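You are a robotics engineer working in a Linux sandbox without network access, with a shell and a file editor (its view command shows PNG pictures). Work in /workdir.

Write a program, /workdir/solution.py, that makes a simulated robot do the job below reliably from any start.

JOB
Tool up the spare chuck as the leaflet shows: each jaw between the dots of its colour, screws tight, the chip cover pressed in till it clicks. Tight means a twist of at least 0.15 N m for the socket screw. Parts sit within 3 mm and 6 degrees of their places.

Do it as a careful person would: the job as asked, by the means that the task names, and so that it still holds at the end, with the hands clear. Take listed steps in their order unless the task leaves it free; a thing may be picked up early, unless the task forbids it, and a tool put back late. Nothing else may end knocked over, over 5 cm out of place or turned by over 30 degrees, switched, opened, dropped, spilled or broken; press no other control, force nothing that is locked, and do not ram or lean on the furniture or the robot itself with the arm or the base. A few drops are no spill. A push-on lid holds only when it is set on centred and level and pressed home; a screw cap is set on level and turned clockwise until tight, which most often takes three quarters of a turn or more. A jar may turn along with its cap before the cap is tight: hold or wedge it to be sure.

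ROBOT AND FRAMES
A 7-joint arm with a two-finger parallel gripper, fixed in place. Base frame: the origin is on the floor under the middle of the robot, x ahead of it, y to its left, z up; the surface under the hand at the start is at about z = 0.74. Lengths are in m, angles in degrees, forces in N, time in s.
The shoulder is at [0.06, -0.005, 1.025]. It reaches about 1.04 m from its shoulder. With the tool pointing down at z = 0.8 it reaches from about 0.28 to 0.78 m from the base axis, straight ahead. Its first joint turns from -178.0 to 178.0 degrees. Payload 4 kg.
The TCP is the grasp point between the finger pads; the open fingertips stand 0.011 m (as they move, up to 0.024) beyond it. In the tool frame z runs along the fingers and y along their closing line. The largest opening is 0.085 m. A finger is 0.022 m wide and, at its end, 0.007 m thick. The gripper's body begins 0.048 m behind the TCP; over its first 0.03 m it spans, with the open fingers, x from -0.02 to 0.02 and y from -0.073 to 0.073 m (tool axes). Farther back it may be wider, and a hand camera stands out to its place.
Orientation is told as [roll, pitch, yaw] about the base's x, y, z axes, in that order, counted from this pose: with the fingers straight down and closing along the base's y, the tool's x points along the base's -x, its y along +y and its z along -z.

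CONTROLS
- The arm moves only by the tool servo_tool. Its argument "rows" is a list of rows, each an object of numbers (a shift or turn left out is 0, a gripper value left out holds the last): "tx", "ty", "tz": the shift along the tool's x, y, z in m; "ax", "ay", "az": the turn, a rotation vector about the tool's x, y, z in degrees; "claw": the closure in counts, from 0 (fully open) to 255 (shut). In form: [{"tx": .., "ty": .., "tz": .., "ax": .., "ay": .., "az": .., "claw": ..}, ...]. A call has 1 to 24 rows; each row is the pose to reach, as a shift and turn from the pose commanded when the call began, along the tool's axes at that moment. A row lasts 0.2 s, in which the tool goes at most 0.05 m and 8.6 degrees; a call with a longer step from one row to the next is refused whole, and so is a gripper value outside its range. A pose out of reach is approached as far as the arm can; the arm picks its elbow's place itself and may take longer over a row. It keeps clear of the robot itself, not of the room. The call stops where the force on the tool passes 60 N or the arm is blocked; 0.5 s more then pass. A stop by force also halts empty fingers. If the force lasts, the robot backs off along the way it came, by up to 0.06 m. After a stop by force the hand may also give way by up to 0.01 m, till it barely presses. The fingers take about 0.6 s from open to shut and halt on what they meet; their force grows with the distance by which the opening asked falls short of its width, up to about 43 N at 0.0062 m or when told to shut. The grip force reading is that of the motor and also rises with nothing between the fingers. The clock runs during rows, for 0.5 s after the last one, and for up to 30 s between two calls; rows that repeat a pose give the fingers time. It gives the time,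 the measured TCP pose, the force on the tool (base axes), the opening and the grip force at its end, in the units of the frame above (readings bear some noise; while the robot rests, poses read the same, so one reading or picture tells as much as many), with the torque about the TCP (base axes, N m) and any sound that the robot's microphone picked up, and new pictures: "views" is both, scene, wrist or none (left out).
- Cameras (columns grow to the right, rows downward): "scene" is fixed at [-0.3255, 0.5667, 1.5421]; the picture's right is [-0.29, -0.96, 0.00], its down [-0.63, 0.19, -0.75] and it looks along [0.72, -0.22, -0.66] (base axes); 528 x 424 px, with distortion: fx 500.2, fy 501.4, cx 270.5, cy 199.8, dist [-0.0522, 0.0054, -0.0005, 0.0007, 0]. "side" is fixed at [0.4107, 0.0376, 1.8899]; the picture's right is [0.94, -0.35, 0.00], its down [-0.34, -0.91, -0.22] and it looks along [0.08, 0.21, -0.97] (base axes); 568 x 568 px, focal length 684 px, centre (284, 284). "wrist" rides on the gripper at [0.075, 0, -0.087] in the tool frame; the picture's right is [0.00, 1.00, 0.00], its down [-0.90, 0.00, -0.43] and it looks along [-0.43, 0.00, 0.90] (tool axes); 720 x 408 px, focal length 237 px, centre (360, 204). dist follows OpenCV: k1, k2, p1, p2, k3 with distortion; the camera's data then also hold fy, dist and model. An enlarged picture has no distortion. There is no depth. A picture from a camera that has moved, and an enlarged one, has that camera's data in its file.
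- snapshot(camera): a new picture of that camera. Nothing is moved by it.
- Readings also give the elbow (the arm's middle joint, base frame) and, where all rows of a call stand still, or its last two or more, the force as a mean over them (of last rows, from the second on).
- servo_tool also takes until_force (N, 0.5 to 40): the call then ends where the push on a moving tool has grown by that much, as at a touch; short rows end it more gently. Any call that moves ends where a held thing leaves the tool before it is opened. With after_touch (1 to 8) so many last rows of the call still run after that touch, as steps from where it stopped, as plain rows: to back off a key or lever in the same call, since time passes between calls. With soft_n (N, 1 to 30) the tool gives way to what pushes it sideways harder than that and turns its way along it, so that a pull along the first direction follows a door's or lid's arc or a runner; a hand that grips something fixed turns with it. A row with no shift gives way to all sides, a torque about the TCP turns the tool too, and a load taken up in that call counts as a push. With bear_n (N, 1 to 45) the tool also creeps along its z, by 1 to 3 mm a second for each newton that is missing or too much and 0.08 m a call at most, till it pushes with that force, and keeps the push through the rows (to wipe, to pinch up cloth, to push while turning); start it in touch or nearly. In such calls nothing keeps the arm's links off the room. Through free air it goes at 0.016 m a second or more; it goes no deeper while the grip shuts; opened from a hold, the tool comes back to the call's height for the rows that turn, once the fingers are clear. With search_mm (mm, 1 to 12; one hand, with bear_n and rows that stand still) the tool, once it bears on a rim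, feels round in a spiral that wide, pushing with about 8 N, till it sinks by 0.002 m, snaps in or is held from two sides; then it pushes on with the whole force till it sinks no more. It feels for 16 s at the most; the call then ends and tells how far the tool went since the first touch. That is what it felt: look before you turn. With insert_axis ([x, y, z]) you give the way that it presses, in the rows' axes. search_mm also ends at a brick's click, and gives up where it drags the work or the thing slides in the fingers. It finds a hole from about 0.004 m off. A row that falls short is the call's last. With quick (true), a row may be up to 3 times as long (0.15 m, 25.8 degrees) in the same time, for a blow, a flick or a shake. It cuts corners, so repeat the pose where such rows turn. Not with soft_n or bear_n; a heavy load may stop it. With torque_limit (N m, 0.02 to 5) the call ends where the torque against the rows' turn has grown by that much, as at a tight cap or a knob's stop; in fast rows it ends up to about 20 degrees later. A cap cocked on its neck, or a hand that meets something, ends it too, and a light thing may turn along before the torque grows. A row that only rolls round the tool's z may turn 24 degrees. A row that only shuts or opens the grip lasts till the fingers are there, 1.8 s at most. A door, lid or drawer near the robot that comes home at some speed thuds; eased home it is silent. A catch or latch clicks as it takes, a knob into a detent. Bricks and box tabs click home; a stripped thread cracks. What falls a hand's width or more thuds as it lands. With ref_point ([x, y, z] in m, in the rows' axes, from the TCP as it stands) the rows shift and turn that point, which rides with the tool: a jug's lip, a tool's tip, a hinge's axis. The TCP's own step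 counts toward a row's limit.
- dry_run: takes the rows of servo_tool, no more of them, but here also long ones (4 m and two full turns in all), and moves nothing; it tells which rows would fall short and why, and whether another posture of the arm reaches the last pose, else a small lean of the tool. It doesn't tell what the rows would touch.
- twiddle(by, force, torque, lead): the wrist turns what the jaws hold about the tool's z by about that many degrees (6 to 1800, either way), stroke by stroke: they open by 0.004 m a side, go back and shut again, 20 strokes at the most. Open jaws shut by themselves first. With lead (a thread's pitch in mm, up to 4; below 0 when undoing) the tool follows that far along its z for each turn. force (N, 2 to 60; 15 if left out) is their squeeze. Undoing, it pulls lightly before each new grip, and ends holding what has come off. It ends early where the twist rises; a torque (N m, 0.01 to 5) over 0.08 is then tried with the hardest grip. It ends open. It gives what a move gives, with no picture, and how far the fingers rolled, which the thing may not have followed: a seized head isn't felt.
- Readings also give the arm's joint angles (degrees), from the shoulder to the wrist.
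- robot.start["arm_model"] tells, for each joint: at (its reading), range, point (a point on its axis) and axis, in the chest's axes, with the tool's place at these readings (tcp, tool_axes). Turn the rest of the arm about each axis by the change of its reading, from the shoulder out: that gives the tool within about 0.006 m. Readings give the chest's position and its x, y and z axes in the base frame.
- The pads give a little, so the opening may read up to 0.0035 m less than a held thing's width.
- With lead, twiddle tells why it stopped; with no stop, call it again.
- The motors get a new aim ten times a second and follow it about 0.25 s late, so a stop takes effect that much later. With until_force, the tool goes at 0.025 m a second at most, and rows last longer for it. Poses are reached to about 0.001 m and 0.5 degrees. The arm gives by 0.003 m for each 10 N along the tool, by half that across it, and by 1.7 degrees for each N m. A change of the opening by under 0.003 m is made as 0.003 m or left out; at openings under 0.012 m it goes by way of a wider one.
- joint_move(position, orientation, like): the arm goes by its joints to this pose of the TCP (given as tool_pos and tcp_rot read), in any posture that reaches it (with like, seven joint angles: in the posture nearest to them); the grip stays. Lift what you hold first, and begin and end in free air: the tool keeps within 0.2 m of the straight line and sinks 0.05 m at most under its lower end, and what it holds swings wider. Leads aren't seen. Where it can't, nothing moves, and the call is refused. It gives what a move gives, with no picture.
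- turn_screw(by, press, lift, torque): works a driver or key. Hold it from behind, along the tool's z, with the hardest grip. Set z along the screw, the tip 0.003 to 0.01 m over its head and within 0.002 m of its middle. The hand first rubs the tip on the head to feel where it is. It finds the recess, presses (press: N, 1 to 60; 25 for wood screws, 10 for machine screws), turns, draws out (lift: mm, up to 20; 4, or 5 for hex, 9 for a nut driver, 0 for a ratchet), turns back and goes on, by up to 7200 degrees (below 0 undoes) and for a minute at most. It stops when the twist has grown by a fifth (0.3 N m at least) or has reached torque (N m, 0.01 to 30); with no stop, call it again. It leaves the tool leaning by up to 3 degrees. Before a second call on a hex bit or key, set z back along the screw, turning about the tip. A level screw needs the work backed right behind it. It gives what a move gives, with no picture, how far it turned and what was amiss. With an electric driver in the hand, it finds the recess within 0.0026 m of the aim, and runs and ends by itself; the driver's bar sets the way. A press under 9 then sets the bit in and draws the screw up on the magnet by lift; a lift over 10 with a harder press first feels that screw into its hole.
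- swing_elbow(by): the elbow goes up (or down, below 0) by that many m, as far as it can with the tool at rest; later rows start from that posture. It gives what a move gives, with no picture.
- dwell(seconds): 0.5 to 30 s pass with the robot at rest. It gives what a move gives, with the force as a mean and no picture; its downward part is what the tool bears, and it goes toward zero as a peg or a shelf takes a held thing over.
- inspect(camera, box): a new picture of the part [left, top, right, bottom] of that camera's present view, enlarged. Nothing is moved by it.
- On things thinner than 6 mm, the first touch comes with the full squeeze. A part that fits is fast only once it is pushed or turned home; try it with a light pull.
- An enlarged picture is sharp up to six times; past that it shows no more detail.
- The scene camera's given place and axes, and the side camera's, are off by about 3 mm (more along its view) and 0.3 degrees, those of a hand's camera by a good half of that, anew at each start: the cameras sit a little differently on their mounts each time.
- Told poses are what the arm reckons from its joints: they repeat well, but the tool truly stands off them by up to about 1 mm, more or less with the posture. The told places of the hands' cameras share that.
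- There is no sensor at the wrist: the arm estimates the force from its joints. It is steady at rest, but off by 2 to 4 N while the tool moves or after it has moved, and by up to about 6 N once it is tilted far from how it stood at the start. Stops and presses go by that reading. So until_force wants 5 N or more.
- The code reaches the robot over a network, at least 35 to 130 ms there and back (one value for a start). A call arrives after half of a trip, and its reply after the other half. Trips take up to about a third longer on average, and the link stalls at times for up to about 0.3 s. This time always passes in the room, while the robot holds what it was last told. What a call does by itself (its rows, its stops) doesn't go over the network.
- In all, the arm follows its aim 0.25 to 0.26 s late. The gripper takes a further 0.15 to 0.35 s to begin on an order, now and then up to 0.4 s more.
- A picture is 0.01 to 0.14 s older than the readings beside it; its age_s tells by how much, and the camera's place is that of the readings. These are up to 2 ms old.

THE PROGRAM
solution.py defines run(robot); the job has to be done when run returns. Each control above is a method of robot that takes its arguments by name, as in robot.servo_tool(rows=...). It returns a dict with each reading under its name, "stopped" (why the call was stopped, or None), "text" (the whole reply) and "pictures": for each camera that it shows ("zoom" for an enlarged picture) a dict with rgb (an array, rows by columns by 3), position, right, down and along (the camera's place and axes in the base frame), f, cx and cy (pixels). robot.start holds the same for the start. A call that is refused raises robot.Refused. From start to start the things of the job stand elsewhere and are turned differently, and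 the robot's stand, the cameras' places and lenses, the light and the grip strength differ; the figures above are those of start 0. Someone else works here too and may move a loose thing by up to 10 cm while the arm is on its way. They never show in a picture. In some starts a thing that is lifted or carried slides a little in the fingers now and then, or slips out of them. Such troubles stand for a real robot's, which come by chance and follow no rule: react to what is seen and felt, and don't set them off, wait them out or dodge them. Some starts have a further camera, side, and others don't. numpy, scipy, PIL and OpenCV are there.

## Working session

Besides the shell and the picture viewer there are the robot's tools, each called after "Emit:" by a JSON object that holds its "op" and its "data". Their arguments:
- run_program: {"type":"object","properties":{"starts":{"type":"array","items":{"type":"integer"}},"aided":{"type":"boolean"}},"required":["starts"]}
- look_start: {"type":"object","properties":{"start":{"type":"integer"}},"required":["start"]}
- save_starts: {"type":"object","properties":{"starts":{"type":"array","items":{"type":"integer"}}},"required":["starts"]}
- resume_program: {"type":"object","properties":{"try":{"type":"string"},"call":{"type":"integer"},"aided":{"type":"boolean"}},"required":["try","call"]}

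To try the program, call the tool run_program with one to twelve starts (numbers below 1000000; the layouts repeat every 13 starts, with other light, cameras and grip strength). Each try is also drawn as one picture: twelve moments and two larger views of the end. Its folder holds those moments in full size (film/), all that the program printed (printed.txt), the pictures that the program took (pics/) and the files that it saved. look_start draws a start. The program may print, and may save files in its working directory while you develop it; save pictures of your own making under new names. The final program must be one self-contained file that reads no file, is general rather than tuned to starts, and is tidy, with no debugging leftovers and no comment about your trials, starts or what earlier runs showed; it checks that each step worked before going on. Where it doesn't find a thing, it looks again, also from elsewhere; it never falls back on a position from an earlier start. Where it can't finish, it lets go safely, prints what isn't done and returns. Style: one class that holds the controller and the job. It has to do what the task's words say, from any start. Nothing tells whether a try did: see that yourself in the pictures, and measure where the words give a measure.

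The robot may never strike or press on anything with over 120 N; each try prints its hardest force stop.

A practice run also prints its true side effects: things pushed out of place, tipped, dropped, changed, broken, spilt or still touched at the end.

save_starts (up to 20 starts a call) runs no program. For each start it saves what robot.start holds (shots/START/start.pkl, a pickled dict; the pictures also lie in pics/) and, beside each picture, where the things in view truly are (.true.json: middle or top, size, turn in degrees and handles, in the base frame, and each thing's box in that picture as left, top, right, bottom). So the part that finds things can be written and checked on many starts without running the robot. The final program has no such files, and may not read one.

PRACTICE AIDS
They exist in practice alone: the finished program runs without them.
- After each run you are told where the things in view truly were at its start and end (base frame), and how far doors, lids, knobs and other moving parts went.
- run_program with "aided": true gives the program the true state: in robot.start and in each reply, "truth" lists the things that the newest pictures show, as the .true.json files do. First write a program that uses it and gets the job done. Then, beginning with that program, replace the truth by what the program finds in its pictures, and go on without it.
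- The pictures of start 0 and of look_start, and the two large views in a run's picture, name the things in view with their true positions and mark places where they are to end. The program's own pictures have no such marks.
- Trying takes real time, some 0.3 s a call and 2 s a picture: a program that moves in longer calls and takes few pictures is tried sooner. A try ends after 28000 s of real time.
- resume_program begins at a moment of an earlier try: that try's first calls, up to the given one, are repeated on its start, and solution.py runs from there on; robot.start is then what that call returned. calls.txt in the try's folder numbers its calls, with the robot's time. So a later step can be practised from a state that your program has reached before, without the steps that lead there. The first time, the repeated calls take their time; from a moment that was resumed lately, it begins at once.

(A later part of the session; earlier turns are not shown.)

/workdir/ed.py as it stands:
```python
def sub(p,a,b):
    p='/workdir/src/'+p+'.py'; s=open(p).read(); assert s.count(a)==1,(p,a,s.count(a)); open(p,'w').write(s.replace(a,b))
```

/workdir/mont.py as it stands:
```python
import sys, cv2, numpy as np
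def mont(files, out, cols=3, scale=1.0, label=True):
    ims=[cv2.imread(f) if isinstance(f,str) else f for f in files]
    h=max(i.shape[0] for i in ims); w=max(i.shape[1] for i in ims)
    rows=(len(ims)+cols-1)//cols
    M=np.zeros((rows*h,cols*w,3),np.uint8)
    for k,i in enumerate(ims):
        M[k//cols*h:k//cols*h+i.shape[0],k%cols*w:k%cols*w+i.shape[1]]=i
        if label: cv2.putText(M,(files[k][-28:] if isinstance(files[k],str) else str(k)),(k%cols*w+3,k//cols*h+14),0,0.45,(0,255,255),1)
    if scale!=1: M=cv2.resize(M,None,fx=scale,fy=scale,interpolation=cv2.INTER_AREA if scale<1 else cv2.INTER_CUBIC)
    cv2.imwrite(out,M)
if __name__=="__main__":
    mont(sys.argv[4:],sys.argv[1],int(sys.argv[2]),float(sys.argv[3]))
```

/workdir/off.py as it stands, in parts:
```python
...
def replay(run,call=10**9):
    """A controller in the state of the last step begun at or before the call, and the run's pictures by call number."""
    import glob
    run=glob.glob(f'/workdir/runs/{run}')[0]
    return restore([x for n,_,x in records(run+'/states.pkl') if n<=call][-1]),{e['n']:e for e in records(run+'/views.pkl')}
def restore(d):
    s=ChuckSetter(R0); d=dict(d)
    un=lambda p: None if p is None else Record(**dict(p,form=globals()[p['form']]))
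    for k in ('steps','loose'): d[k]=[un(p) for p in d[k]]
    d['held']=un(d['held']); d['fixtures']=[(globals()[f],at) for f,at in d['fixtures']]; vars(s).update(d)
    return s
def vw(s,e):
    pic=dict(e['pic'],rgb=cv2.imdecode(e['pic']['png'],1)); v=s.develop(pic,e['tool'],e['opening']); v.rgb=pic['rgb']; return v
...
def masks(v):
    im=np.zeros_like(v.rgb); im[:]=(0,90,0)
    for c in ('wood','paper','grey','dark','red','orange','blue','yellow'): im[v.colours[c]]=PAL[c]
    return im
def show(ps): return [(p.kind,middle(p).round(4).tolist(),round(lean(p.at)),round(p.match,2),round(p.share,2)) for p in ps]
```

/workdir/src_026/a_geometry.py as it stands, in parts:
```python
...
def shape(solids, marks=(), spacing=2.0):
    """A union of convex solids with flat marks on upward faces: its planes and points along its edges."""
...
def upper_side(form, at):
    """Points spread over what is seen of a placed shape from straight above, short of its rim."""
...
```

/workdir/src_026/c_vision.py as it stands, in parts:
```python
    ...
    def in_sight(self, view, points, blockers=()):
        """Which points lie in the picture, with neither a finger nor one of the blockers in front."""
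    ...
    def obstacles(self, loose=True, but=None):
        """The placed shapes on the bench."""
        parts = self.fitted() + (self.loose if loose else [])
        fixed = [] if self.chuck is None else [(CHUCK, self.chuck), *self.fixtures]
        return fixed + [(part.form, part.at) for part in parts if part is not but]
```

```bash
cd /workdir && cat seg.sh; W=210 ./seg.sh 028_start411 40 165 o | grep -v "colour\b.*xx" | cut -c1-230 | head -90; ls runs/028_start411/ov | sed -n 1,60p | tr '\n' ' '
```

```text
#!/bin/bash
# seg.sh run from to [o|t]
d=$(ls -d /workdir/runs/$1)
if [ "$4" != t ]; then awk -v a=$2 -v b=$3 '$1+0>=a && $1+0<=b' $d/out.txt | grep -v -e '> review' -e '> sits' -e '> fetch' -e '< fetch' -e '> choose' -e '> fit_part' -e '< fit_part' -e '< attempt' -e '> let_go' -e '< grip' | sed -e 's/  */ /g' | cut -c1-${W:-200}; fi
if [ "$4" != o ]; then awk -v a=$2 -v b=$3 '$1+0>=a && $1+0<=b' $d/trace.txt | grep -v inspect | sed -e "s/servo_tool //; s/'//g; s/  */ /g; s/mean force: [^]]*]//; s/the force on the tool changed by as much as was asked.*/FORCE/" | cut -c1-${W:-200}; fi
 40 69.5 fit measure_hold COVER share 0.44 mm [-0.11 0.01 -0.21] deg [-0.08 0.01 0. ]
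 40 69.5 fit measure_hold COVER share 0.44 mm [-0.62 -0.03 -1.69] deg [-0.13 0.52 0.01]
 40 69.5 fit measure_hold COVER share 0.11 mm [-0.63 0.04 -1.05] deg [-0. -0.88 -0. ]
 41 69.5 fit measure_seat CHUCK share 0.55 mm [-0. -0.08 0.14] deg [ 0. 0. -0.02]
 46 74.3 fit measure_hold COVER share 0.52 mm [ 0. -0.09 -0.01] deg [-0.08 -0.15 0. ]
 46 74.3 fit measure_hold COVER share 0.52 mm [-0.49 -0.06 -1.51] deg [-0.03 0.44 0. ]
 46 74.3 fit measure_hold COVER share 0.19 mm [-0.55 -0.06 -0.98] deg [ 0.03 -0.54 -0. ]
 47 75.8 > press_home
 53 85.1 < let_go chip cover@[0.6239 0.0774 0.7552]/l0/s1.68 cpu 0.0
 55 86.8 > shows chip cover [view] None
 55 86.8 fit shows COVER share 0.71 mm [ 0.25 -0.3 0. ] deg [ 0. 0. -0.02]
 55 86.8 colour 1.00
 55 86.8 < shows True cpu 0.0
 55 86.8 < sits True cpu 0.1
 55 86.8 > do jaw key (red)
 55 86.8 < choose plan(jaw key@[ 0.7307 -0.1074 0.7482]/l0/s1.42 cost 44 tilt 0 open 0.032 tool <[ 0.731 -0.1004 0.7725] [-180. 0. 87.9]>) cpu 3.6
 57 92.3 < review [jaw key@[ 0.7979 -0.1454 0.7482]/l0/s1.67, jaw key@[ 0.7303 -0.1071 0.7482]/l0/s1.60, jaw key@[ 0.6628 -0.0905 0.7482]/l0/s1.39] cpu 0.4
 57 92.3 > grip plan(jaw key@[ 0.7303 -0.1071 0.7482]/l0/s1.60 cost 38 tilt 0 open 0.032 tool <[ 0.7312 -0.1001 0.7725] [-180. 0. 82.4]>)
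 60 98.8 fit grip KEY share 0.60 mm [0.23 0.15 0. ] deg [ 0. 0. -0.17]
 60 98.8 colour 1.00
 63 103.5 ! FAIL grip RuntimeError('it slipped out of the fingers')
 63 103.5 ! FAIL do RuntimeError('it slipped out of the fingers')
 63 103.5 > recover
 65 106.3 > audit
 78 127.6 > shows chip cover [view, view, view, view, view, view]
 78 127.6 fit shows COVER share 0.51 mm [ 0.09 -0.03 -0. ] deg [0. 0. 0.01]
 78 127.6 colour 1.00
 78 127.6 < shows True cpu 0.1
 78 127.6 > shows jaw key (red) [view, view, view, view, view, view]
 78 127.6 fit shows KEY share 0.23 mm [-1.27 -0.14 -0. ] deg [ 0. 0. -0.15]
 78 127.6 colour 0.00
 78 127.6 < shows False cpu 0.1
 78 127.6 > do jaw key (red)
 78 127.6 > search jaw key [ 0.7314 -0.0995 0.8076]
 85 143.9 < review [red jaw@[ 0.5871 -0.0046 0.7582]/l0/s1.54, jaw key@[ 0.7973 -0.1455 0.7482]/l0/s1.53, blue jaw@[0.6668 0.0013 0.7582]/l0/s1.48, jaw key@[ 0.6633 -0.09 0.7482]/l0/s1.36, yellow jaw@[0.7232 0.
 85 143.9 < choose plan(jaw key@[ 0.7973 -0.1455 0.7482]/l0/s1.53 cost 58 tilt 14 open 0.024 tool <[ 0.7948 -0.1472 0.7747] [180. -14. 34.2]>) cpu 5.1
 87 151.7 < review [jaw key@[ 0.7977 -0.1454 0.7482]/l0/s1.70, jaw key@[ 0.7548 -0.1101 0.7502]/l89/s1.46] cpu 0.2
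 87 151.7 > grip plan(jaw key@[ 0.7977 -0.1454 0.7482]/l0/s1.70 cost 56 tilt 14 open 0.024 tool <[ 0.7952 -0.1471 0.7747] [180. -14. 34.3]>)
 90 155.7 fit grip KEY share 0.78 mm [0.1 0.09 0. ] deg [ 0. 0. -0.01]
 90 155.7 colour 1.00
 93 160.5 > insert <[ 0.6998 -0.2002 0.8132] [0. 0. 0.1]>
 96 166.4 fit measure_hold KEY share 0.71 mm [ 0.05 -0.16 -0.38] deg [-0.05 0.23 0.04]
 96 166.4 fit measure_hold KEY share 0.43 mm [-0.63 -0.09 -1.42] deg [-0.03 -0.25 -0.03]
 96 166.4 fit measure_hold KEY share 0.24 mm [-0.21 0.12 -0.38] deg [0.01 0.33 0.01]
 97 166.4 fit measure_seat CHUCK share 0.58 mm [0.09 0.11 0.07] deg [0. 0. 0.04]
 103 173.5 < let_go jaw key@[ 0.7978 -0.1453 0.7482]/l0/s1.70 cpu 0.0
 105 175.3 > shows jaw key (red) [view] None
 105 175.3 fit shows KEY share 0.54 mm [-0.05 -0.1 -0. ] deg [0. 0. 0.05]
 105 175.3 colour 1.00
 105 175.3 < shows True cpu 0.0
 105 175.3 < sits True cpu 0.1
 105 175.3 > do jaw key (yellow)
 105 175.3 < choose plan(jaw key@[ 0.6633 -0.09 0.7482]/l0/s1.36 cost 66 tilt 0 open 0.026 tool <[ 0.6688 -0.081 0.7725] [ 180. 0. -121.4]>) cpu 1.7
 107 178.9 < review [jaw key@[ 0.6631 -0.0904 0.7482]/l0/s1.56, jaw key@[ 0.7552 -0.1097 0.7502]/l89/s1.44] cpu 0.5
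 107 178.9 > grip plan(jaw key@[ 0.6631 -0.0904 0.7482]/l0/s1.56 cost 54 tilt 0 open 0.032 tool <[ 0.6681 -0.0811 0.7725] [ 180. 0. -118.4]>)
 110 184.2 fit grip KEY share 0.65 mm [-0.11 -0.15 0. ] deg [0. 0. 0.04]
 110 184.2 colour 0.99
 113 188.8 > insert <[ 0.6399 -0.2349 0.8132] [ 0. 0. 60.1]>
 115 192.3 fit measure_hold KEY share 0.73 mm [ 0.06 -0.14 -0.29] deg [ 0. 0.23 -0.07]
 115 192.3 fit measure_hold KEY share 0.60 mm [-0.51 -0.05 -1.72] deg [-0.03 0.62 -0.02]
 115 192.3 fit measure_hold KEY share 0.27 mm [-0.63 0. -1.35] deg [-0. 0.02 -0. ]
 116 192.3 fit measure_seat CHUCK share 0.45 mm [0.17 0.06 0.13] deg [ 0. 0. -0.01]
 122 199.6 < let_go jaw key@[ 0.663 -0.0905 0.7482]/l0/s1.56 cpu 0.0
 124 200.8 > shows jaw key (yellow) [view] None
 124 200.8 fit shows KEY share 0.77 mm [-0.11 0.25 0. ] deg [0. 0. 0.09]
 124 200.8 colour 0.98
 124 200.8 < shows True cpu 0.0
 124 200.8 < sits True cpu 0.1
 124 200.8 > do jaw key (blue)
 124 200.8 < choose plan(jaw key@[ 0.7552 -0.1097 0.7502]/l89/s1.44 cost 30 tilt 0 open 0.024 tool <[ 0.7552 -0.1097 0.7767] [180. 0. -7.]>) cpu 1.6
 126 206.5 < review [jaw key@[ 0.7548 -0.1096 0.7502]/l89/s1.45] cpu 0.1
 126 206.5 > grip plan(jaw key@[ 0.7548 -0.1096 0.7502]/l89/s1.45 cost 26 tilt 0 open 0.024 tool <[ 0.7548 -0.1096 0.7767] [180. 0. -9.1]>)
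 129 211.3 fit grip KEY share 0.59 mm [ 0.33 -0.37 0. ] deg [-0. -0. 0.97]
 129 211.3 colour 0.00
 131 213.3 ! FAIL grip RuntimeError('it is no longer where it was')
 131 213.3 ! FAIL do RuntimeError('it is no longer where it was')
 131 213.3 > recover
 132 214.7 > audit
 146 235.2 > shows chip cover [view, view, view, view, view, view]
 146 235.2 fit shows COVER share 0.52 mm [0.12 0.01 0. ] deg [ 0. 0. -0.01]
 146 235.2 colour 1.00
 146 235.2 < shows True cpu 0.1
 146 235.2 > shows jaw key (red) [view, view, view, view, view, view]
 146 235.2 fit shows KEY share 0.35 mm [-0.11 0.09 0. ] deg [0. 0. 0.33]
 146 235.2 colour 1.00
 146 235.2 < shows True cpu 0.1
 146 235.2 > shows jaw key (yellow) [view, view, view, view, view, view]
 146 235.2 fit shows KEY share 0.32 mm [ 0.17 0.25 -0. ] deg [0. 0. 0.12]
 146 235.2 colour 1.00
 146 235.2 < shows True cpu 0.1
0003_detect.jpg 0005_detect.jpg 0007_detect.jpg 0009_detect.jpg 0012_detect.jpg 0014_detect.jpg 0016_detect.jpg 0019_survey_CHUCK.jpg 0031_detect.jpg 0034_grip_COVER.jpg 0040_measure_hold_COVER.jpg 0041_measure_seat_CHUCK.jpg 0046_measure_hold_COVER.jpg 0055_shows_COVER.jpg 0057_detect.jpg 0060_grip_KEY.jpg 0068_shows_COVER.jpg 0068_shows_KEY.jpg 0081_detect.jpg 0083_detect.jpg 0085_detect.jpg 0087_detect.jpg 0090_grip_KEY.jpg 0096_measure_hold_KEY.jpg 0097_measure_seat_CHUCK.jpg 0105_shows_KEY.jpg 0107_detect.jpg 0110_grip_KEY.jpg 0115_measure_hold_KEY.jpg 0116_measure_seat_CHUCK.jpg 0124_shows_KEY.jpg 0126_detect.jpg 0129_grip_KEY.jpg 0135_shows_COVER.jpg 0135_shows_KEY.jpg 0149_detect.jpg 0151_detect.jpg 0153_detect.jpg 0155_detect.jpg 0158_grip_KEY.jpg 0164_shows_COVER.jpg 0164_shows_KEY.jpg 0179_detect.jpg 0181_detect.jpg 0183_detect.jpg 0185_detect.jpg 0188_grip_KEY.jpg 0194_shows_COVER.jpg 0194_shows_KEY.jpg 0209_detect.jpg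 0211_detect.jpg 0213_detect.jpg 0215_detect.jpg 0217_detect.jpg 0219_detect.jpg 0222_grip_KEY.jpg 0228_shows_COVER.jpg 0228_shows_KEY.jpg 0243_detect.jpg 0245_detect.jpg 
```

```bash
cd /workdir && grep -A1 "fit grip" runs/028_start411/out.txt | grep colour | tr '\n' ' '; cat > v1.py <<'E'
from off import *
run=sys.argv[1]; ns=[int(a) for a in sys.argv[2:]]
s,V=replay(run,ns[0]); ims=[]
for n in ns:
    s=restore(V[n]['state']); v=vw(s,V[n]); a=v.rgb[...,::-1]; ims.append(np.hstack([a,masks(v)]))
im=np.vstack([cv2.resize(i,(1200,int(1200*i.shape[0]/i.shape[1]))) for i in ims]); cv2.imwrite('pics/v1.png',im)
E
python3 v1.py 028_start411 126 129 158
```

```text
  34   58.9      colour 1.00   60   98.8      colour 1.00   90  155.7      colour 1.00  110  184.2      colour 0.99  129  211.3      colour 0.00  158  261.6      colour 0.00  188  316.1      colour 0.00  222  380.9      colour 0.00  252  436.2      colour 0.00  284  495.4      colour 0.00  313  546.4      colour 0.00  346  611.4      colour 0.00  380  677.0      colour 0.00 
```

View /workdir/pics/v1.png

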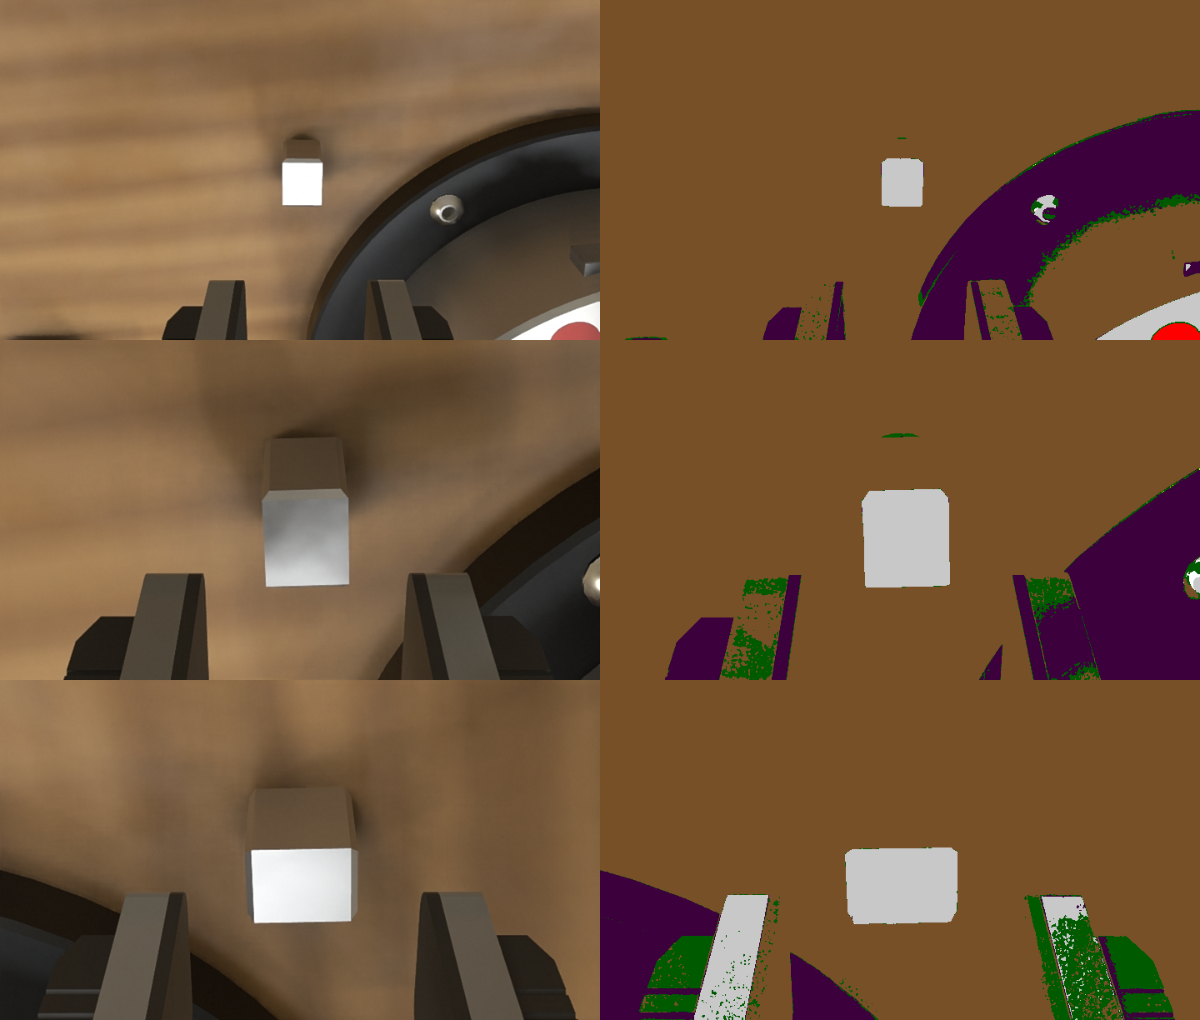

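```bash
cd /workdir && cat > v2.py <<'E'
from off import *
s,V=replay('028_start411',129); s=restore(V[129]['state']); v=vw(s,V[129])
p=[p for p in s.loose if p.kind=='jaw key'][0]; print(p.at)
bl=s.obstacles(but=p)
pts=upper_side(p.form,p.at); print(len(pts),pts[:3])
print(s.in_sight(v,pts).mean(),[ (i,s.in_sight(v,pts,[b]).mean()) for i,b in enumerate(bl)])
print(show(s.loose))
E
python3 v2.py
```

```text
[[ 0.158 -0.     0.987  0.747]
 [ 0.987  0.    -0.158 -0.108]
 [ 0.     1.     0.     0.75 ]
 [ 0.     0.     0.     1.   ]]
0 []
nan [(0, np.float64(nan)), (1, np.float64(nan)), (2, np.float64(nan)), (3, np.float64(nan)), (4, np.float64(nan)), (5, np.float64(nan)), (6, np.float64(nan)), (7, np.float64(nan)), (8, np.float64(nan)), (9, np.float64(nan)), (10, np.float64(nan)), (11, np.float64(nan)), (12, np.float64(nan)), (13, np.float64(nan)), (14, np.float64(nan)), (15, np.float64(nan))]
[('jaw key', [0.7548, -0.1096, 0.7502], 90, 0.86, np.float64(0.59)), ('red jaw', [0.5871, -0.0046, 0.7582], 0, 0.77, np.float64(0.65)), ('blue jaw', [0.6668, 0.0013, 0.7582], 0, 0.88, np.float64(0.47)), ('yellow jaw', [0.7232, 0.0844, 0.7582], 0, 0.74, np.float64(0.47)), ('stop post', [0.4831, -0.4407, 0.7657], 0, 0.83, np.float64(0.66)), ('stop post', [0.5267, -0.1781, 0.7657], 0, 0.79, np.float64(0.6)), ('stop post', [0.4954, -0.5343, 0.7657], 0, 0.84, np.float64(0.52)), ('screw', [0.5712, -0.5053, 0.7627], 0, 0.65, np.float64(0.68)), ('screw', [0.5721, -0.4541, 0.7627], 0, 0.66, np.float64(0.64)), ('screw', [0.513, -0.3533, 0.7458], 83, 0.54, np.float64(0.63))]/workdir/v2.py:6: RuntimeWarning: Mean of empty slice.
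  print(s.in_sight(v,pts).mean(),[ (i,s.in_sight(v,pts,[b]).mean()) for i,b in enumerate(bl)])
numpy/_core/_methods.py:144: RuntimeWarning: invalid value encountered in scalar divide
  ret = ret.dtype.type(ret / rcount)
```

```bash
cd /workdir && python3 - <<'E'
from ed import sub
sub('a_geometry','''        when = -start / np.where(np.abs(rate) < 1e-12, 1e-12, rate)
''','''        rate[np.abs(rate) < 1e-12] = 1e-12
        when = -start / rate
''')
E
python3 v2.py 2>&1 | sed -n 5,7p | cut -c1-100; for r in 401:191 406:60 410:80 410:115; do grep -B1 -A0 "colour" runs/028_start${r%:*}/out.txt | awk -v a=${r#*:} '$1+0>=a-3 && $1+0<=a'; done; W=190 ./seg.sh 028_start403 560 800 o | grep -v "shows\|colour 1.00\|colour 0.9" | head -80
```

```text
174 [[ 0.747 -0.113  0.76 ]
 [ 0.747 -0.113  0.76 ]
 [ 0.748 -0.113  0.76 ]]
 113  166.6      fit grip KEY share 0.67 mm [0.45 0.42 0.  ] deg [0.   0.   0.57]
 113  166.6      colour 0.10
 560 915.8 < review [screw@[0.4837 0.2322 0.7456]/l83/s1.26] cpu 0.1
 560 915.8 > grip plan(screw@[0.4837 0.2322 0.7456]/l83/s1.26 cost 55 tilt 0 open 0.019 tool <[0.4847 0.2228 0.7655] [180. 0. -84.]>)
 563 921.1 fit grip SCREW share 0.28 mm [-0.08 0.02 -0. ] deg [-0. 0. 0.43]
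 566 926.1 > set_down <[0.2239 0.3821 0.7436] [ -0. 83. 135.]>
 570 933.4 fit measure_hold SCREW share 0.53 mm [-0.11 0.02 -0.25] deg [ 0. 0.09 -0.02]
 570 933.4 fit measure_hold SCREW share 0.47 mm [-0.6 0.02 -1.99] deg [ 0. -0.49 0.01]
 570 933.4 fit measure_hold SCREW share 0.00 mm [-0.06 0.01 -0.15] deg [0. 0.05 0. ]
 574 938.6 < let_go screw@[0.4836 0.2322 0.7456]/l83/s1.26 cpu 0.0
 574 938.6 < choose plan(screw@[0.2124 0.3937 0.7456]/l83/s1.26 cost 105 tilt 42 open 0.026 tool <[0.1945 0.4115 0.7666] [180. 42. 135.]>) cpu 0.5
 577 946.0 < review [screw@[0.2128 0.396 0.7456]/l83/s1.25] cpu 0.2
 577 946.0 > grip plan(screw@[0.2128 0.396 0.7456]/l83/s1.25 cost 100 tilt 42 open 0.026 tool <[0.1953 0.4142 0.7666] [180. 42. 133.8]>)
 580 950.2 fit grip SCREW share 0.29 mm [-0.04 0.04 0. ] deg [-0. -0. -0.22]
 580 950.2 colour 0.87
 583 955.1 > insert <[0.4382 0.3774 0.8196] [ 0. 0. -14.9]>
 586 962.5 fit measure_hold SCREW share 0.55 mm [ 0.28 -0.08 0.67] deg [ 0. 0.08 -0. ]
 586 962.5 fit measure_hold SCREW share 0.27 mm [-0.33 -0.05 -0.92] deg [-0. 0.16 -0. ]
 586 962.5 fit measure_hold SCREW share 0.19 mm [0.3 0.06 0.74] deg [ 0. -0.06 0. ]
 587 962.5 fit measure_seat CHUCK share 0.49 mm [-0.27 0.27 0.06] deg [ 0. 0. -0.01]
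 592 967.2 fit measure_hold SCREW share 0.41 mm [ 0.03 -0.05 0.05] deg [-0. 0.03 -0. ]
 592 967.2 fit measure_hold SCREW share 0.31 mm [-0.52 0.02 -1.5 ] deg [0. 0.41 0. ]
 592 967.2 fit measure_hold SCREW share 0.18 mm [0.23 0.01 0.61] deg [-0. -0.06 -0. ]
 594 968.6 fit measure_hold SCREW share 0.41 mm [ 0.06 -0.01 0.17] deg [-0. 0.08 -0. ]
 594 968.6 fit measure_hold SCREW share 0.33 mm [-0.52 0.06 -1.42] deg [0.02 0.3 0.01]
 594 968.6 fit measure_hold SCREW share 0.10 mm [ 0.07 -0.03 0.19] deg [-0. -0.04 -0. ]
 600 974.1 fit measure_hold SCREW share 0.31 mm [-0.01 -0. 0.08] deg [ 0. -0.04 0. ]
 600 974.1 fit measure_hold SCREW share 0.27 mm [-0.52 -0.03 -1.5 ] deg [-0.01 0.39 -0. ]
 600 974.1 fit measure_hold SCREW share 0.20 mm [0.07 0.01 0.18] deg [-0. -0.03 -0. ]
 606 979.6 fit measure_hold SCREW share 0.35 mm [ 0.08 -0.02 0.2 ] deg [0. 0.09 0. ]
 606 979.6 fit measure_hold SCREW share 0.37 mm [-0.48 0.01 -1.36] deg [0.01 0.2 0. ]
 606 979.6 fit measure_hold SCREW share 0.25 mm [ 0.09 -0. 0.26] deg [0. 0. 0.]
 612 985.1 fit measure_hold SCREW share 0.18 mm [-0.13 0.02 -0.34] deg [0.01 0.05 0.01]
 612 985.1 fit measure_hold SCREW share 0.27 mm [-0.33 -0.07 -0.95] deg [-0. 0.12 -0. ]
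 612 985.1 fit measure_hold SCREW share 0.16 mm [0.09 0.02 0.25] deg [ 0. -0.03 0. ]
 618 990.6 fit measure_hold SCREW share 0.29 mm [ 0.09 -0.03 0.26] deg [-0. 0.02 -0. ]
 618 990.6 fit measure_hold SCREW share 0.27 mm [-0.46 -0.04 -1.32] deg [-0. 0.28 -0. ]
 618 990.6 fit measure_hold SCREW share 0.04 mm [-0.33 -0. -0.8 ] deg [-0. 0.12 -0. ]
 624 996.2 fit measure_hold SCREW share 0.19 mm [ 0.16 -0.02 0.48] deg [-0. -0.08 -0. ]
 624 996.2 fit measure_hold SCREW share 0.21 mm [-0.14 -0.03 -0.43] deg [0. 0.05 0. ]
 624 996.2 fit measure_hold SCREW share 0.24 mm [ 0.01 -0.02 0.09] deg [-0. -0.05 -0. ]
 630 1001.9 fit measure_hold SCREW share 0.29 mm [ 0.34 -0.05 0.89] deg [-0. -0.08 -0. ]
 630 1001.9 fit measure_hold SCREW share 0.24 mm [-0.22 -0.02 -0.48] deg [-0. 0. -0.]
 630 1001.9 fit measure_hold SCREW share 0.00 mm [-0.09 0.02 -0.24] deg [0. 0.02 0. ]
 636 1007.7 fit measure_hold SCREW share 0.16 mm [ 0.26 -0.02 0.69] deg [-0. -0.05 -0. ]
 636 1007.7 fit measure_hold SCREW share 0.16 mm [-0.23 0.03 -0.59] deg [-0. 0.05 -0. ]
 636 1007.7 fit measure_hold SCREW share 0.00 mm [-0.21 -0.08 -0.56] deg [ 0. -0.09 0.01]
 643 1016.3 < let_go screw@[0.2128 0.3961 0.7456]/l83/s1.25 cpu 0.0
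 649 1026.5 < sits False cpu 0.4
 649 1026.5 ! FAIL do RuntimeError('it does not sit in its place')
 649 1026.5 > recover
 650 1028.1 > audit
 663 1045.2 > do screw (blue)
 663 1045.2 > search screw [0.4382 0.3774 0.8361]
 678 1073.2 < review [screw@[0.3722 0.4151 0.7456]/l83/s1.21] cpu 1.0
 678 1073.2 < choose plan(screw@[0.3722 0.4151 0.7456]/l83/s1.21 cost 104 tilt 42 open 0.026 tool <[0.3537 0.4322 0.7666] [-180. 42. 137.2]>) cpu 2.0
 681 1079.5 < review [screw@[0.3708 0.4163 0.7456]/l83/s1.28] cpu 0.1
 681 1079.5 > grip plan(screw@[0.3708 0.4163 0.7456]/l83/s1.28 cost 101 tilt 42 open 0.026 tool <[0.3515 0.4325 0.7666] [180. 42. 139.8]>)
 684 1083.4 fit grip SCREW share 0.33 mm [-0.13 -0.05 -0. ] deg [-0. 0. 0.15]
 687 1088.2 > insert <[0.4382 0.3774 0.8196] [ 0. 0. -14.9]>
 691 1097.0 fit measure_hold SCREW share 0.47 mm [ 0.24 -0.05 0.47] deg [-0. -0.04 -0. ]
 691 1097.0 fit measure_hold SCREW share 0.43 mm [-0.32 -0.11 -1.13] deg [-0.01 0.22 -0. ]
 691 1097.0 fit measure_hold SCREW share 0.21 mm [ 0.38 -0.02 1.04] deg [-0. -0.11 -0. ]
 692 1097.0 fit measure_seat CHUCK share 0.42 mm [-0.39 0.09 0.06] deg [ 0. 0. -0.02]
 697 1101.7 fit measure_hold SCREW share 0.33 mm [-0.01 -0.03 0.09] deg [0. 0.02 0. ]
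 697 1101.7 fit measure_hold SCREW share 0.33 mm [-0.51 0.04 -1.52] deg [0.01 0.33 0.01]
 697 1101.7 fit measure_hold SCREW share 0.04 mm [0.15 0.07 0.39] deg [ 0. -0.06 0.01]
 699 1103.1 fit measure_hold SCREW share 0.47 mm [ 0.01 -0.02 0.11] deg [ 0.01 -0.03 0.01]
 699 1103.1 fit measure_hold SCREW share 0.33 mm [-0.56 -0.02 -1.48] deg [-0. 0.36 -0. ]
 699 1103.1 fit measure_hold SCREW share 0.20 mm [ 0.25 -0.02 0.63] deg [-0. -0.07 -0. ]
 705 1108.5 fit measure_hold SCREW share 0.39 mm [ 0.05 -0.02 0.19] deg [-0. -0.06 -0. ]
 705 1108.5 fit measure_hold SCREW share 0.39 mm [-0.5 0.04 -1.42] deg [0. 0.33 0. ]
 705 1108.5 fit measure_hold SCREW share 0.14 mm [ 0.06 -0.02 0.18] deg [-0. -0.03 -0. ]
 711 1113.9 fit measure_hold SCREW share 0.29 mm [ 0.03 -0.03 0.08] deg [-0.01 0.03 -0.01]
 711 1113.9 fit measure_hold SCREW share 0.24 mm [-0.48 -0.03 -1.34] deg [0.01 0.27 0.01]
 711 1113.9 fit measure_hold SCREW share 0.20 mm [0.25 0.01 0.63] deg [0. 0. 0.]
 717 1119.4 fit measure_hold SCREW share 0.22 mm [-0.19 -0.02 -0.44] deg [-0. -0.06 -0. ]
 717 1119.4 fit measure_hold SCREW share 0.18 mm [-0.48 -0.03 -1.3 ] deg [-0. 0.31 -0. ]
 717 1119.4 fit measure_hold SCREW share 0.22 mm [0.09 0.01 0.25] deg [ 0. -0.03 0. ]
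 723 1124.8 fit measure_hold SCREW share 0.18 mm [-0.14 0.09 -0.31] deg [0. 0. 0.]
 723 1124.8 fit measure_hold SCREW share 0.29 mm [-0.1 -0.07 -0.29] deg [-0.01 0.03 -0. ]
 723 1124.8 fit measure_hold SCREW share 0.16 mm [-0.38 0.02 -1.05] deg [-0. -0.17 -0. ]
```

```bash
cd /workdir && W=150 ./seg.sh 028_start403 583 644 t | cut -c1-150 | sed 's/{rows[^}]*}//'; ls runs/028_start403/ov | awk -F_ '$1>=585 && $1<=800' | tr '\n' ' '; cd runs/028_start403/ov && python3 ../../../mont.py ../../../pics/m.png 3 0.6 0586_measure_hold_SCREW.jpg 0587_measure_seat_CHUCK.jpg 0592_measure_hold_SCREW.jpg 0606_measure_hold_SCREW.jpg 0636_measure_hold_SCREW.jpg 0645_shows_SCREW.jpg 0691_measure_hold_SCREW.jpg 0697_measure_hold_SCREW.jpg 0723_measure_hold_SCREW.jpg
```

```text
583  t 955.1 [0.1958 0.4139 0.8019] [ 0.7 -41.8 -46.8] F [-0.5, -2.0, 0.4] Tz 0.09 op 0.0117 g 26.9 q [ 82 57 -17 81 39 84 19]
584  t 960.1 [0.3655 0.3179 0.8891] [ 25.2 32.9 -159.4] F [-0.7, -1.6, 1.3] Tz 0.11 op 0.0117 g 27.2 q [ 86 33 18 113 45 46 -93]
585  t 962.5 [0.4206 0.3832 0.8998] [ -0.2 41. 164.9] F [-0.4, -1.5, 0.2] Tz 0.17 op 0.0117 g 27.0 q [ 85 38 24 101 40 44 -111]
588  t 963.9 [0.4177 0.3838 0.89 ] [ 0.4 40.9 165.3] F [-1.0, -2.0, -0.5] Tz 0.21 op 0.0117 g 26.2 q [ 85 39 24 101 40 43 -111]
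589  t 964.9 [0.4193 0.3825 0.8879] [ 0.4 40.9 165.3] F [-1.2, -2.4, -0.5] Tz 0.4 op 0.0117 g 26.4 q [ 85 39 24 101 40 43 -112]
590  t 965.9 [0.4193 0.383 0.8856] [ 0.4 40.9 165.3] F [-1.3, -2.4, -0.4] Tz 0.47 op 0.0117 g 26.7 q [ 85 39 24 101 40 43 -112]
591  t 967.2 [0.4197 0.3829 0.8835] [ 0.3 41.1 165.1] F [-0.8, -2.4, 1.1] Tz 0.43 op 0.0117 g 27.0 STOP stopped in row 4: FOR
593  t 968.6 [0.4201 0.3834 0.8834] [ 0.2 41.2 165. ] F [-0.5, -2.6, 2.5] Tz 0.35 op 0.0117 g 26.8 STOP stopped in row 3: FOR
595  t 969.9 [0.4197 0.3831 0.8851] [ 0.2 41.1 165.1] F [-0.5, -2.3, 0.1] Tz 0.33 op 0.0117 g 26.9 q [ 85 40 24 101 40 43 -112]
596  t 970.9 [0.4188 0.3849 0.89 ] [ 0.1 40.7 165.1] F [-1.6, -0.8, -0.6] Tz 0.11 op 0.0117 g 26.8 q [ 85 39 24 101 39 43 -111]
597  t 971.9 [0.4204 0.3838 0.8881] [ 0.1 40.7 165.1] F [-1.3, -1.2, -0.6] Tz 0.32 op 0.0117 g 26.5 q [ 84 39 24 101 39 43 -111]
598  t 972.8 [0.4206 0.3828 0.8861] [ 0.1 40.7 165.1] F [-1.2, -1.2, 0.2] Tz 0.14 op 0.0117 g 26.7 q [ 84 39 24 101 40 42 -111]
599  t 974.1 [0.4209 0.3825 0.8833] [ 0. 40.9 164.8] F [-0.8, -1.7, 1.2] Tz 0.3 op 0.0117 g 26.8 STOP stopped in row 3: FORCE
601  t 975.3 [0.4208 0.383 0.8852] [ -0.1 40.9 164.8] F [-0.6, -0.9, -0.3] Tz 0.11 op 0.0117 g 26.9 q [ 85 39 24 102 40 42 -112]
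602  t 976.3 [0.4171 0.383 0.8903] [ -0.1 40.9 165.3] F [-1.0, -1.3, 0.4] Tz 0.03 op 0.0117 g 26.7 q [ 85 39 24 102 40 43 -112]
603  t 977.3 [0.4172 0.383 0.8877] [ 0. 40.9 165.3] F [-1.4, -1.1, 0.9] Tz 0.16 op 0.0117 g 27.1 q [ 85 39 24 102 40 42 -112]
604  t 978.3 [0.4191 0.3815 0.8854] [ 0. 40.9 165.3] F [-1.6, -0.6, 0.6] Tz 0.2 op 0.0117 g 26.7 q [ 85 39 24 102 40 42 -112]
605  t 979.6 [0.4194 0.3818 0.8832] [ -0.1 40.9 165.3] F [-0.9, -0.8, 0.8] Tz 0.1 op 0.0117 g 26.5 STOP stopped in row 3: FOR
607  t 980.8 [0.4194 0.3818 0.8852] [ -0.1 40.9 165.3] F [-0.6, -1.0, 0.4] Tz 0.07 op 0.0117 g 27.0 q [ 85 39 24 102 40 42 -112]
608  t 981.8 [0.4177 0.3845 0.8908] [ 0.4 40.5 165.1] F [-0.5, -1.4, 0.6] Tz 0.15 op 0.0117 g 26.9 q [ 85 39 23 101 39 44 -110]
609  t 982.8 [0.4187 0.3849 0.8874] [ 0.4 40.5 165.1] F [-0.8, -1.9, 1.3] Tz 0.45 op 0.0117 g 27.1 q [ 84 39 23 101 39 43 -111]
610  t 983.8 [0.4201 0.3844 0.8855] [ 0.4 40.5 165.1] F [0.1, -1.3, 0.9] Tz 0.42 op 0.0117 g 26.5 q [ 84 39 23 101 39 43 -111]
611  t 985.1 [0.4203 0.384 0.883 ] [ 0.1 40.6 164.9] F [-0.3, -1.2, 1.5] Tz 0.25 op 0.0117 g 26.5 STOP stopped in row 4: FORC
613  t 986.3 [0.4206 0.3841 0.8851] [ 0.1 40.6 164.8] F [-0.1, -1.3, 1.2] Tz 0.22 op 0.0117 g 26.6 q [ 84 40 24 101 39 43 -111]
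614  t 987.3 [0.4181 0.3828 0.8909] [ 0.3 41.3 165.4] F [-0.8, -1.4, 1.1] Tz 0.11 op 0.0117 g 26.8 q [ 86 39 24 102 40 43 -112]
615  t 988.3 [0.4181 0.382 0.8876] [ 0.3 41.3 165.5] F [-0.9, -1.0, 1.3] Tz -0.01 op 0.0117 g 27.2 q [ 86 39 24 102 40 42 -112]
616  t 989.3 [0.4196 0.3815 0.8854] [ 0.3 41.3 165.5] F [-1.3, -1.5, 1.0] Tz 0.2 op 0.0117 g 26.4 q [ 85 39 24 102 40 42 -112]
617  t 990.6 [0.4198 0.3814 0.8826] [ 0.3 41.2 165.5] F [-1.6, -1.2, 1.6] Tz 0.2 op 0.0117 g 26.9 STOP stopped in row 4: FORC
619  t 991.9 [0.4199 0.3813 0.8856] [ 0.2 41.3 165.5] F [-1.6, -1.6, 0.7] Tz 0.05 op 0.0117 g 26.9 q [ 85 39 24 102 40 42 -112]
620  t 992.8 [0.4167 0.3845 0.8904] [ -0.1 40.6 164.8] F [-0.9, -1.1, 0.5] Tz 0.01 op 0.0117 g 27.0 q [ 85 39 24 101 39 43 -111]
621  t 993.8 [0.4179 0.384 0.8879] [ -0.1 40.6 164.8] F [-0.5, -1.8, 0.9] Tz 0.41 op 0.0117 g 26.1 q [ 85 39 24 101 39 43 -111]
622  t 994.8 [0.4191 0.3828 0.8852] [ -0.1 40.6 164.8] F [-0.7, -1.7, 1.2] Tz 0.16 op 0.0117 g 26.8 q [ 85 39 24 102 39 42 -112]
623  t 996.2 [0.4193 0.3826 0.8817] [ 0. 40.6 164.9] F [0.1, -1.6, 1.7] Tz 0.17 op 0.0117 g 27.2 STOP stopped in row 4: FORCE
625  t 997.5 [0.4192 0.3827 0.8859] [ -0.1 40.6 164.9] F [0.3, -1.4, 0.9] Tz -0.07 op 0.0117 g 26.4 q [ 85 39 24 102 39 42 -111]
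626  t 998.4 [0.419 0.3836 0.8902] [ -0.1 40.6 164.8] F [0.0, -1.0, 0.5] Tz 0.13 op 0.0117 g 26.5 q [ 85 39 24 101 39 43 -111]
627  t 999.4 [0.4203 0.3826 0.8878] [ 0. 40.6 164.9] F [-0.3, -1.0, 0.3] Tz 0.15 op 0.0117 g 26.9 q [ 85 39 24 101 39 42 -111]
628  t 1000.4 [0.4206 0.3817 0.8861] [ -0.1 40.6 164.9] F [-0.3, -1.3, 0.3] Tz 0.23 op 0.0117 g 27.0 q [ 85 39 24 102 39 42 -111]
629  t 1001.9 [0.4214 0.3816 0.8809] [ -0.3 40.8 164.5] F [-0.3, -0.7, 0.6] Tz 0.13 op 0.0117 g 26.5 STOP stopped in row 4: F
631  t 1003.1 [0.4212 0.3813 0.8853] [ -0.3 40.8 164.6] F [-1.0, -1.1, 0.6] Tz 0.14 op 0.0117 g 26.7 q [ 85 39 24 102 39 42 -112]
632  t 1004.1 [0.4186 0.3868 0.8905] [ 0.2 41. 165.4] F [-0.8, -1.5, -0.1] Tz 0.1 op 0.0117 g 26.8 q [ 85 39 24 101 39 43 -111]
633  t 1005.1 [0.4203 0.3849 0.8879] [ 0.3 41. 165.4] F [-1.3, -1.4, 0.2] Tz 0.3 op 0.0117 g 26.9 q [ 85 39 24 101 39 43 -111]
634  t 1006.1 [0.4204 0.3848 0.8856] [ 0.3 41. 165.4] F [-1.3, -1.3, 0.7] Tz 0.55 op 0.0117 g 27.2 q [ 85 40 24 101 40 42 -111]
635  t 1007.7 [0.4209 0.3846 0.8795] [ 0. 41.3 165.1] F [-1.0, -1.3, 0.2] Tz 0.1 op 0.0117 g 26.7 STOP stopped in row 5: FORC
637  t 1008.9 [0.421 0.3849 0.8854] [ 0.3 40.9 165.3] F [-0.7, -1.3, -0.1] Tz 0.18 op 0.0117 g 26.7 q [ 85 40 24 101 39 42 -111]
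638  t 1009.9 [0.4164 0.3815 0.8905] [ 0.3 40.9 165.3] F [-1.0, -1.3, 0.5] Tz 0.12 op 0.0117 g 26.3 q [ 86 39 24 102 39 43 -111]
639  t 1010.9 [0.4181 0.3812 0.8877] [ 0.3 40.9 165.3] F [-1.4, -1.0, 1.0] Tz 0.09 op 0.0117 g 26.6 q [ 85 39 24 102 39 42 -111]
640  t 1011.9 [0.4181 0.3808 0.8855] [ 0.3 40.9 165.3] F [-1.3, -1.2, 0.8] Tz 0.23 op 0.0117 g 27.3 q [ 85 39 24 102 39 42 -112]
641  t 1013.7 [0.4176 0.3821 0.8705] [ 0.3 40.8 165.3] F [-3.0, -0.3, 3.6] Tz 0.23 op 0.0117 g 26.8 q [ 86 41 25 102 40 40 -1
642  t 1014.9 [0.4185 0.3812 0.8693] [ 0.3 40.8 165.4] F [-1.4, -0.5, 1.6] Tz 0.24 op 0.0187 g 0.0  q [ 86 41 25 103 40 40 -113]
643  t 1016.3 [0.4179 0.3806 0.9091] [ 0.2 40.8 165.3] F [-0.5, -2.1, 0.3] Tz 0.29 op 0.0187 g 0.1 q [ 85 36 24 101 39 45 -109]
644  t 1018.7 [0.4288 0.3805 0.936 ] [ -0.1 0.1 165.1] F [-0.1, 0.1, 1.2] Tz -0.1 op 0.0846 g 0.1  q [ 47 35 2 78 -1 67 -60]
0586_measure_hold_SCREW.jpg 0587_measure_seat_CHUCK.jpg 0592_measure_hold_SCREW.jpg 0594_measure_hold_SCREW.jpg 0600_measure_hold_SCREW.jpg 0606_measure_hold_SCREW.jpg 0612_measure_hold_SCREW.jpg 0618_measure_hold_SCREW.jpg 0624_measure_hold_SCREW.jpg 0630_measure_hold_SCREW.jpg 0636_measure_hold_SCREW.jpg 0645_shows_SCREW.jpg 0647_shows_SCREW.jpg 0649_shows_SCREW.jpg 0652_shows_COVER.jpg 0652_shows_JAW.jpg 0652_shows_SCREW.jpg 0666_detect.jpg 0669_detect.jpg 0671_detect.jpg 0673_detect.jpg 0675_detect.jpg 0678_detect.jpg 0681_detect.jpg 0684_grip_SCREW.jpg 0691_measure_hold_SCREW.jpg 0692_measure_seat_CHUCK.jpg 0697_measure_hold_SCREW.jpg 0699_measure_hold_SCREW.jpg 0705_measure_hold_SCREW.jpg 0711_measure_hold_SCREW.jpg 0717_measure_hold_SCREW.jpg 0723_measure_hold_SCREW.jpg 0729_measure_hold_SCREW.jpg 0735_measure_hold_SCREW.jpg 0741_measure_hold_SCREW.jpg 0751_shows_SCREW.jpg 0753_shows_SCREW.jpg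 0756_shows_SCREW.jpg 0759_shows_COVER.jpg 0759_shows_JAW.jpg 0759_shows_SCREW.jpg 0773_detect.jpg 0776_detect.jpg 0778_detect.jpg 0780_detect.jpg 0782_detect.jpg 0785_detect.jpg 0788_detect.jpg 0791_detect.jpg 0793_detect.jpg 0798_shows_COVER.jpg 0798_shows_JAW.jpg 0798_shows_SCREW.jpg 
```

View /workdir/pics/m.png

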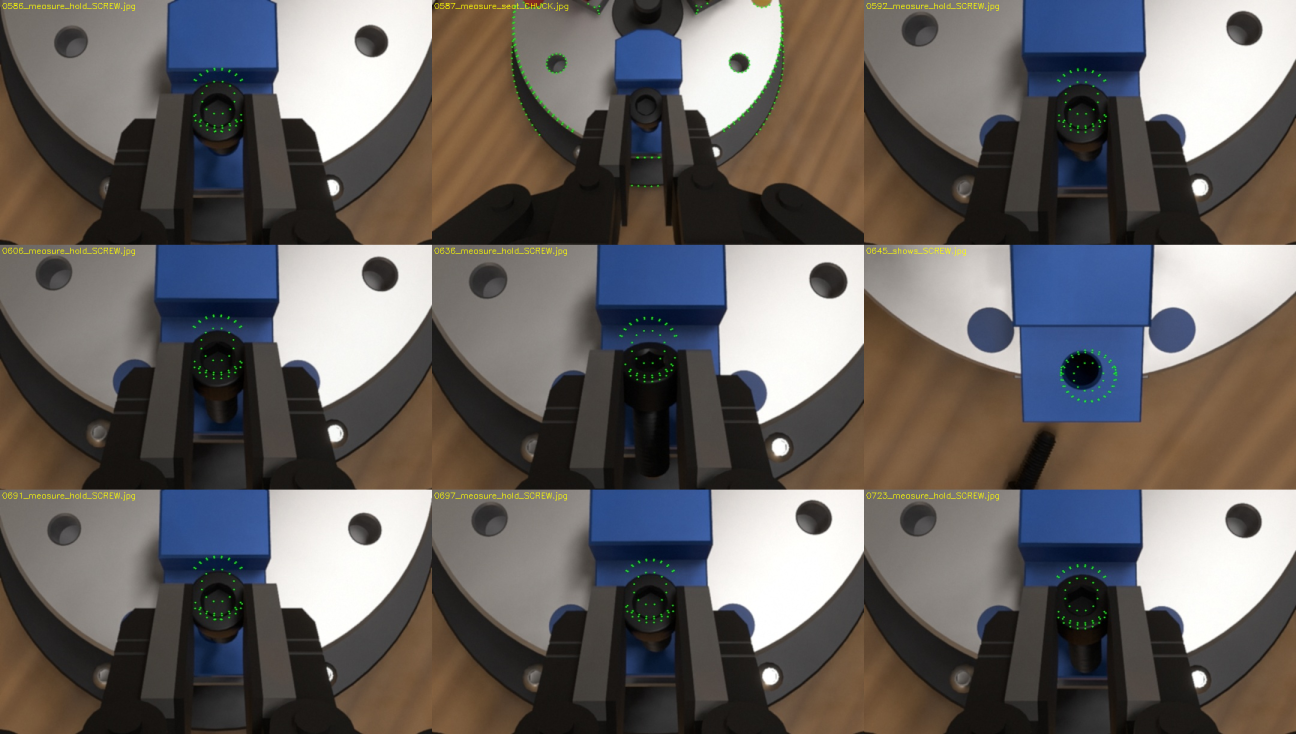

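```bash
cd /workdir && grep -n "> grip\|> insert\|> set_down\|measure_hold SCREW" runs/028_start403/out.txt | awk -F: '{print $2}' | awk '$1>=230 && $1<=570' | sed 's/  */ /g' | cut -c1-170; W=150 ./seg.sh 028_start403 577 583 t | cut -c1-150 | sed 's/{rows[^}]*}//';  W=150 ./seg.sh 028_start403 681 690 t | cut -c1-150 | sed 's/{rows[^}]*}//'; cd runs/028_start403/ov && ls | grep "measure_hold_SCREW" | head -5;  python3 ../../../mont.py ../../../pics/m.png 2 0.9 0580_grip_SCREW.jpg 0684_grip_SCREW.jpg 0586_measure_hold_SCREW.jpg 0691_measure_hold_SCREW.jpg $(ls | grep "measure_hold_SCREW" | awk -F_ '$1>300 && $1<560' | head -2)
```

```text
 330 544.6 > grip plan(screw@[0.3952 0.2156 0.7456]/l83/s1.26 cost 99 tilt 42 open 0.026 tool <[0.3944 0.1904 0.7666] [-180. 42. -91.7]>)
 336 553.6 > insert <[0.5192 0.2967 0.8196] [ 0. 0. 105.1]>
 339 561.9 fit measure_hold SCREW share 0.53 mm [-0.14 0.01 -0.08] deg [0.02 0.2 0.03]
 339 561.9 fit measure_hold SCREW share 0.53 mm [-0.65 0.05 -1.81] deg [0.01 0.36 0.01]
 339 561.9 fit measure_hold SCREW share 0.23 mm [0.19 0.07 0.41] deg [0. 0. 0.]
 560 915.8 > grip plan(screw@[0.4837 0.2322 0.7456]/l83/s1.26 cost 55 tilt 0 open 0.019 tool <[0.4847 0.2228 0.7655] [180. 0. -84.]>)
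 566 926.1 > set_down <[0.2239 0.3821 0.7436] [ -0. 83. 135.]>
 570 933.4 fit measure_hold SCREW share 0.53 mm [-0.11 0.02 -0.25] deg [ 0. 0.09 -0.02]
 570 933.4 fit measure_hold SCREW share 0.47 mm [-0.6 0.02 -1.99] deg [ 0. -0.49 0.01]
 570 933.4 fit measure_hold SCREW share 0.00 mm [-0.06 0.01 -0.15] deg [0. 0.05 0. ]
578  t 947.8 [0.1653 0.4457 0.8154] [ -0.2 -42. -45.7] F [-0.2, -1.3, 1.7] Tz -0.06 op 0.0261 g 0.0 q [ 85 60 -18 72 38 90 21]
579  t 950.2 [0.1812 0.4292 0.7889] [ -0.2 -42.1 -46.2] F [0.0, -0.3, 0.9] Tz 0.08 op 0.0261 g 0.2 q [ 83 60 -17 76 39 85 19
581  t 952.6 [0.1955 0.4138 0.767 ] [ 0.7 -41.8 -46.8] F [0.2, -0.7, 2.1] Tz 0.09 op 0.0261 g 0.1 q [ 82 61 -16 81 40 80 17]
582  t 953.8 [0.1954 0.414 0.7673] [ 0.7 -41.9 -46.8] F [0.4, -0.5, 2.6] Tz 0.09 op 0.0117 g 27.2  q [ 82 61 -16 81 40 80 17]
583  t 955.1 [0.1958 0.4139 0.8019] [ 0.7 -41.8 -46.8] F [-0.5, -2.0, 0.4] Tz 0.09 op 0.0117 g 26.9 q [ 82 57 -17 81 39 84 19]
682  t 1081.2 [0.3181 0.4595 0.8147] [ -0.2 -41.9 -39.9] F [-0.2, -0.7, 1.9] Tz 0.11 op 0.0265 g 0.0 q [94 60 27 72 14 71 58]
683  t 1083.4 [0.336 0.4457 0.7887] [ -0.2 -42. -40. ] F [-0.7, -1.5, 0.5] Tz 0.13 op 0.0265 g 0.1 q [92 62 27 74 15 66 57]
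685  t 1085.6 [0.3514 0.4323 0.7668] [ -0.2 -42. -40. ] F [-1.5, -1.4, 0.6] Tz 0.24 op 0.0265 g 0.0 q [91 63 27 77 16 62 57]
686  t 1086.8 [0.3513 0.4324 0.7672] [ 0.4 -42.3 -40.4] F [-1.5, -1.6, 2.2] Tz 0.23 op 0.0117 g 26.5  q [91 63 27 77 16 62 56]
687  t 1088.2 [0.352 0.4326 0.8022] [ 0.4 -42.2 -40.4] F [0.3, -0.8, 0.0] Tz -0.1 op 0.0117 g 26.5 q [92 60 28 77 16 64 58]
688 swing_elbow {by: 0.3} t 1089.6 [0.352 0.4326 0.802 ] [ 0.4 -42.2 -40.4] F [0.7, -1.2, 0.4] Tz 0.23 op 0.0117 g 27.2 out of reach, approached as fa
689  t 1094.6 [0.3881 0.3167 0.8889] [ 25.8 32.9 -157.9] F [-1.3, -1.1, 0.4] Tz 0.11 op 0.0117 g 27.0 q [107 43 56 113 10 32 -56]
690  t 1097.0 [0.42 0.3817 0.8998] [ 0.4 40.7 165.2] F [-0.9, -1.1, -0.5] Tz 0.25 op 0.0117 g 26.9 q [105 49 60 102 -3 37 -74]
0202_measure_hold_SCREW.jpg
0339_measure_hold_SCREW.jpg
0570_measure_hold_SCREW.jpg
0586_measure_hold_SCREW.jpg
0592_measure_hold_SCREW.jpg
```

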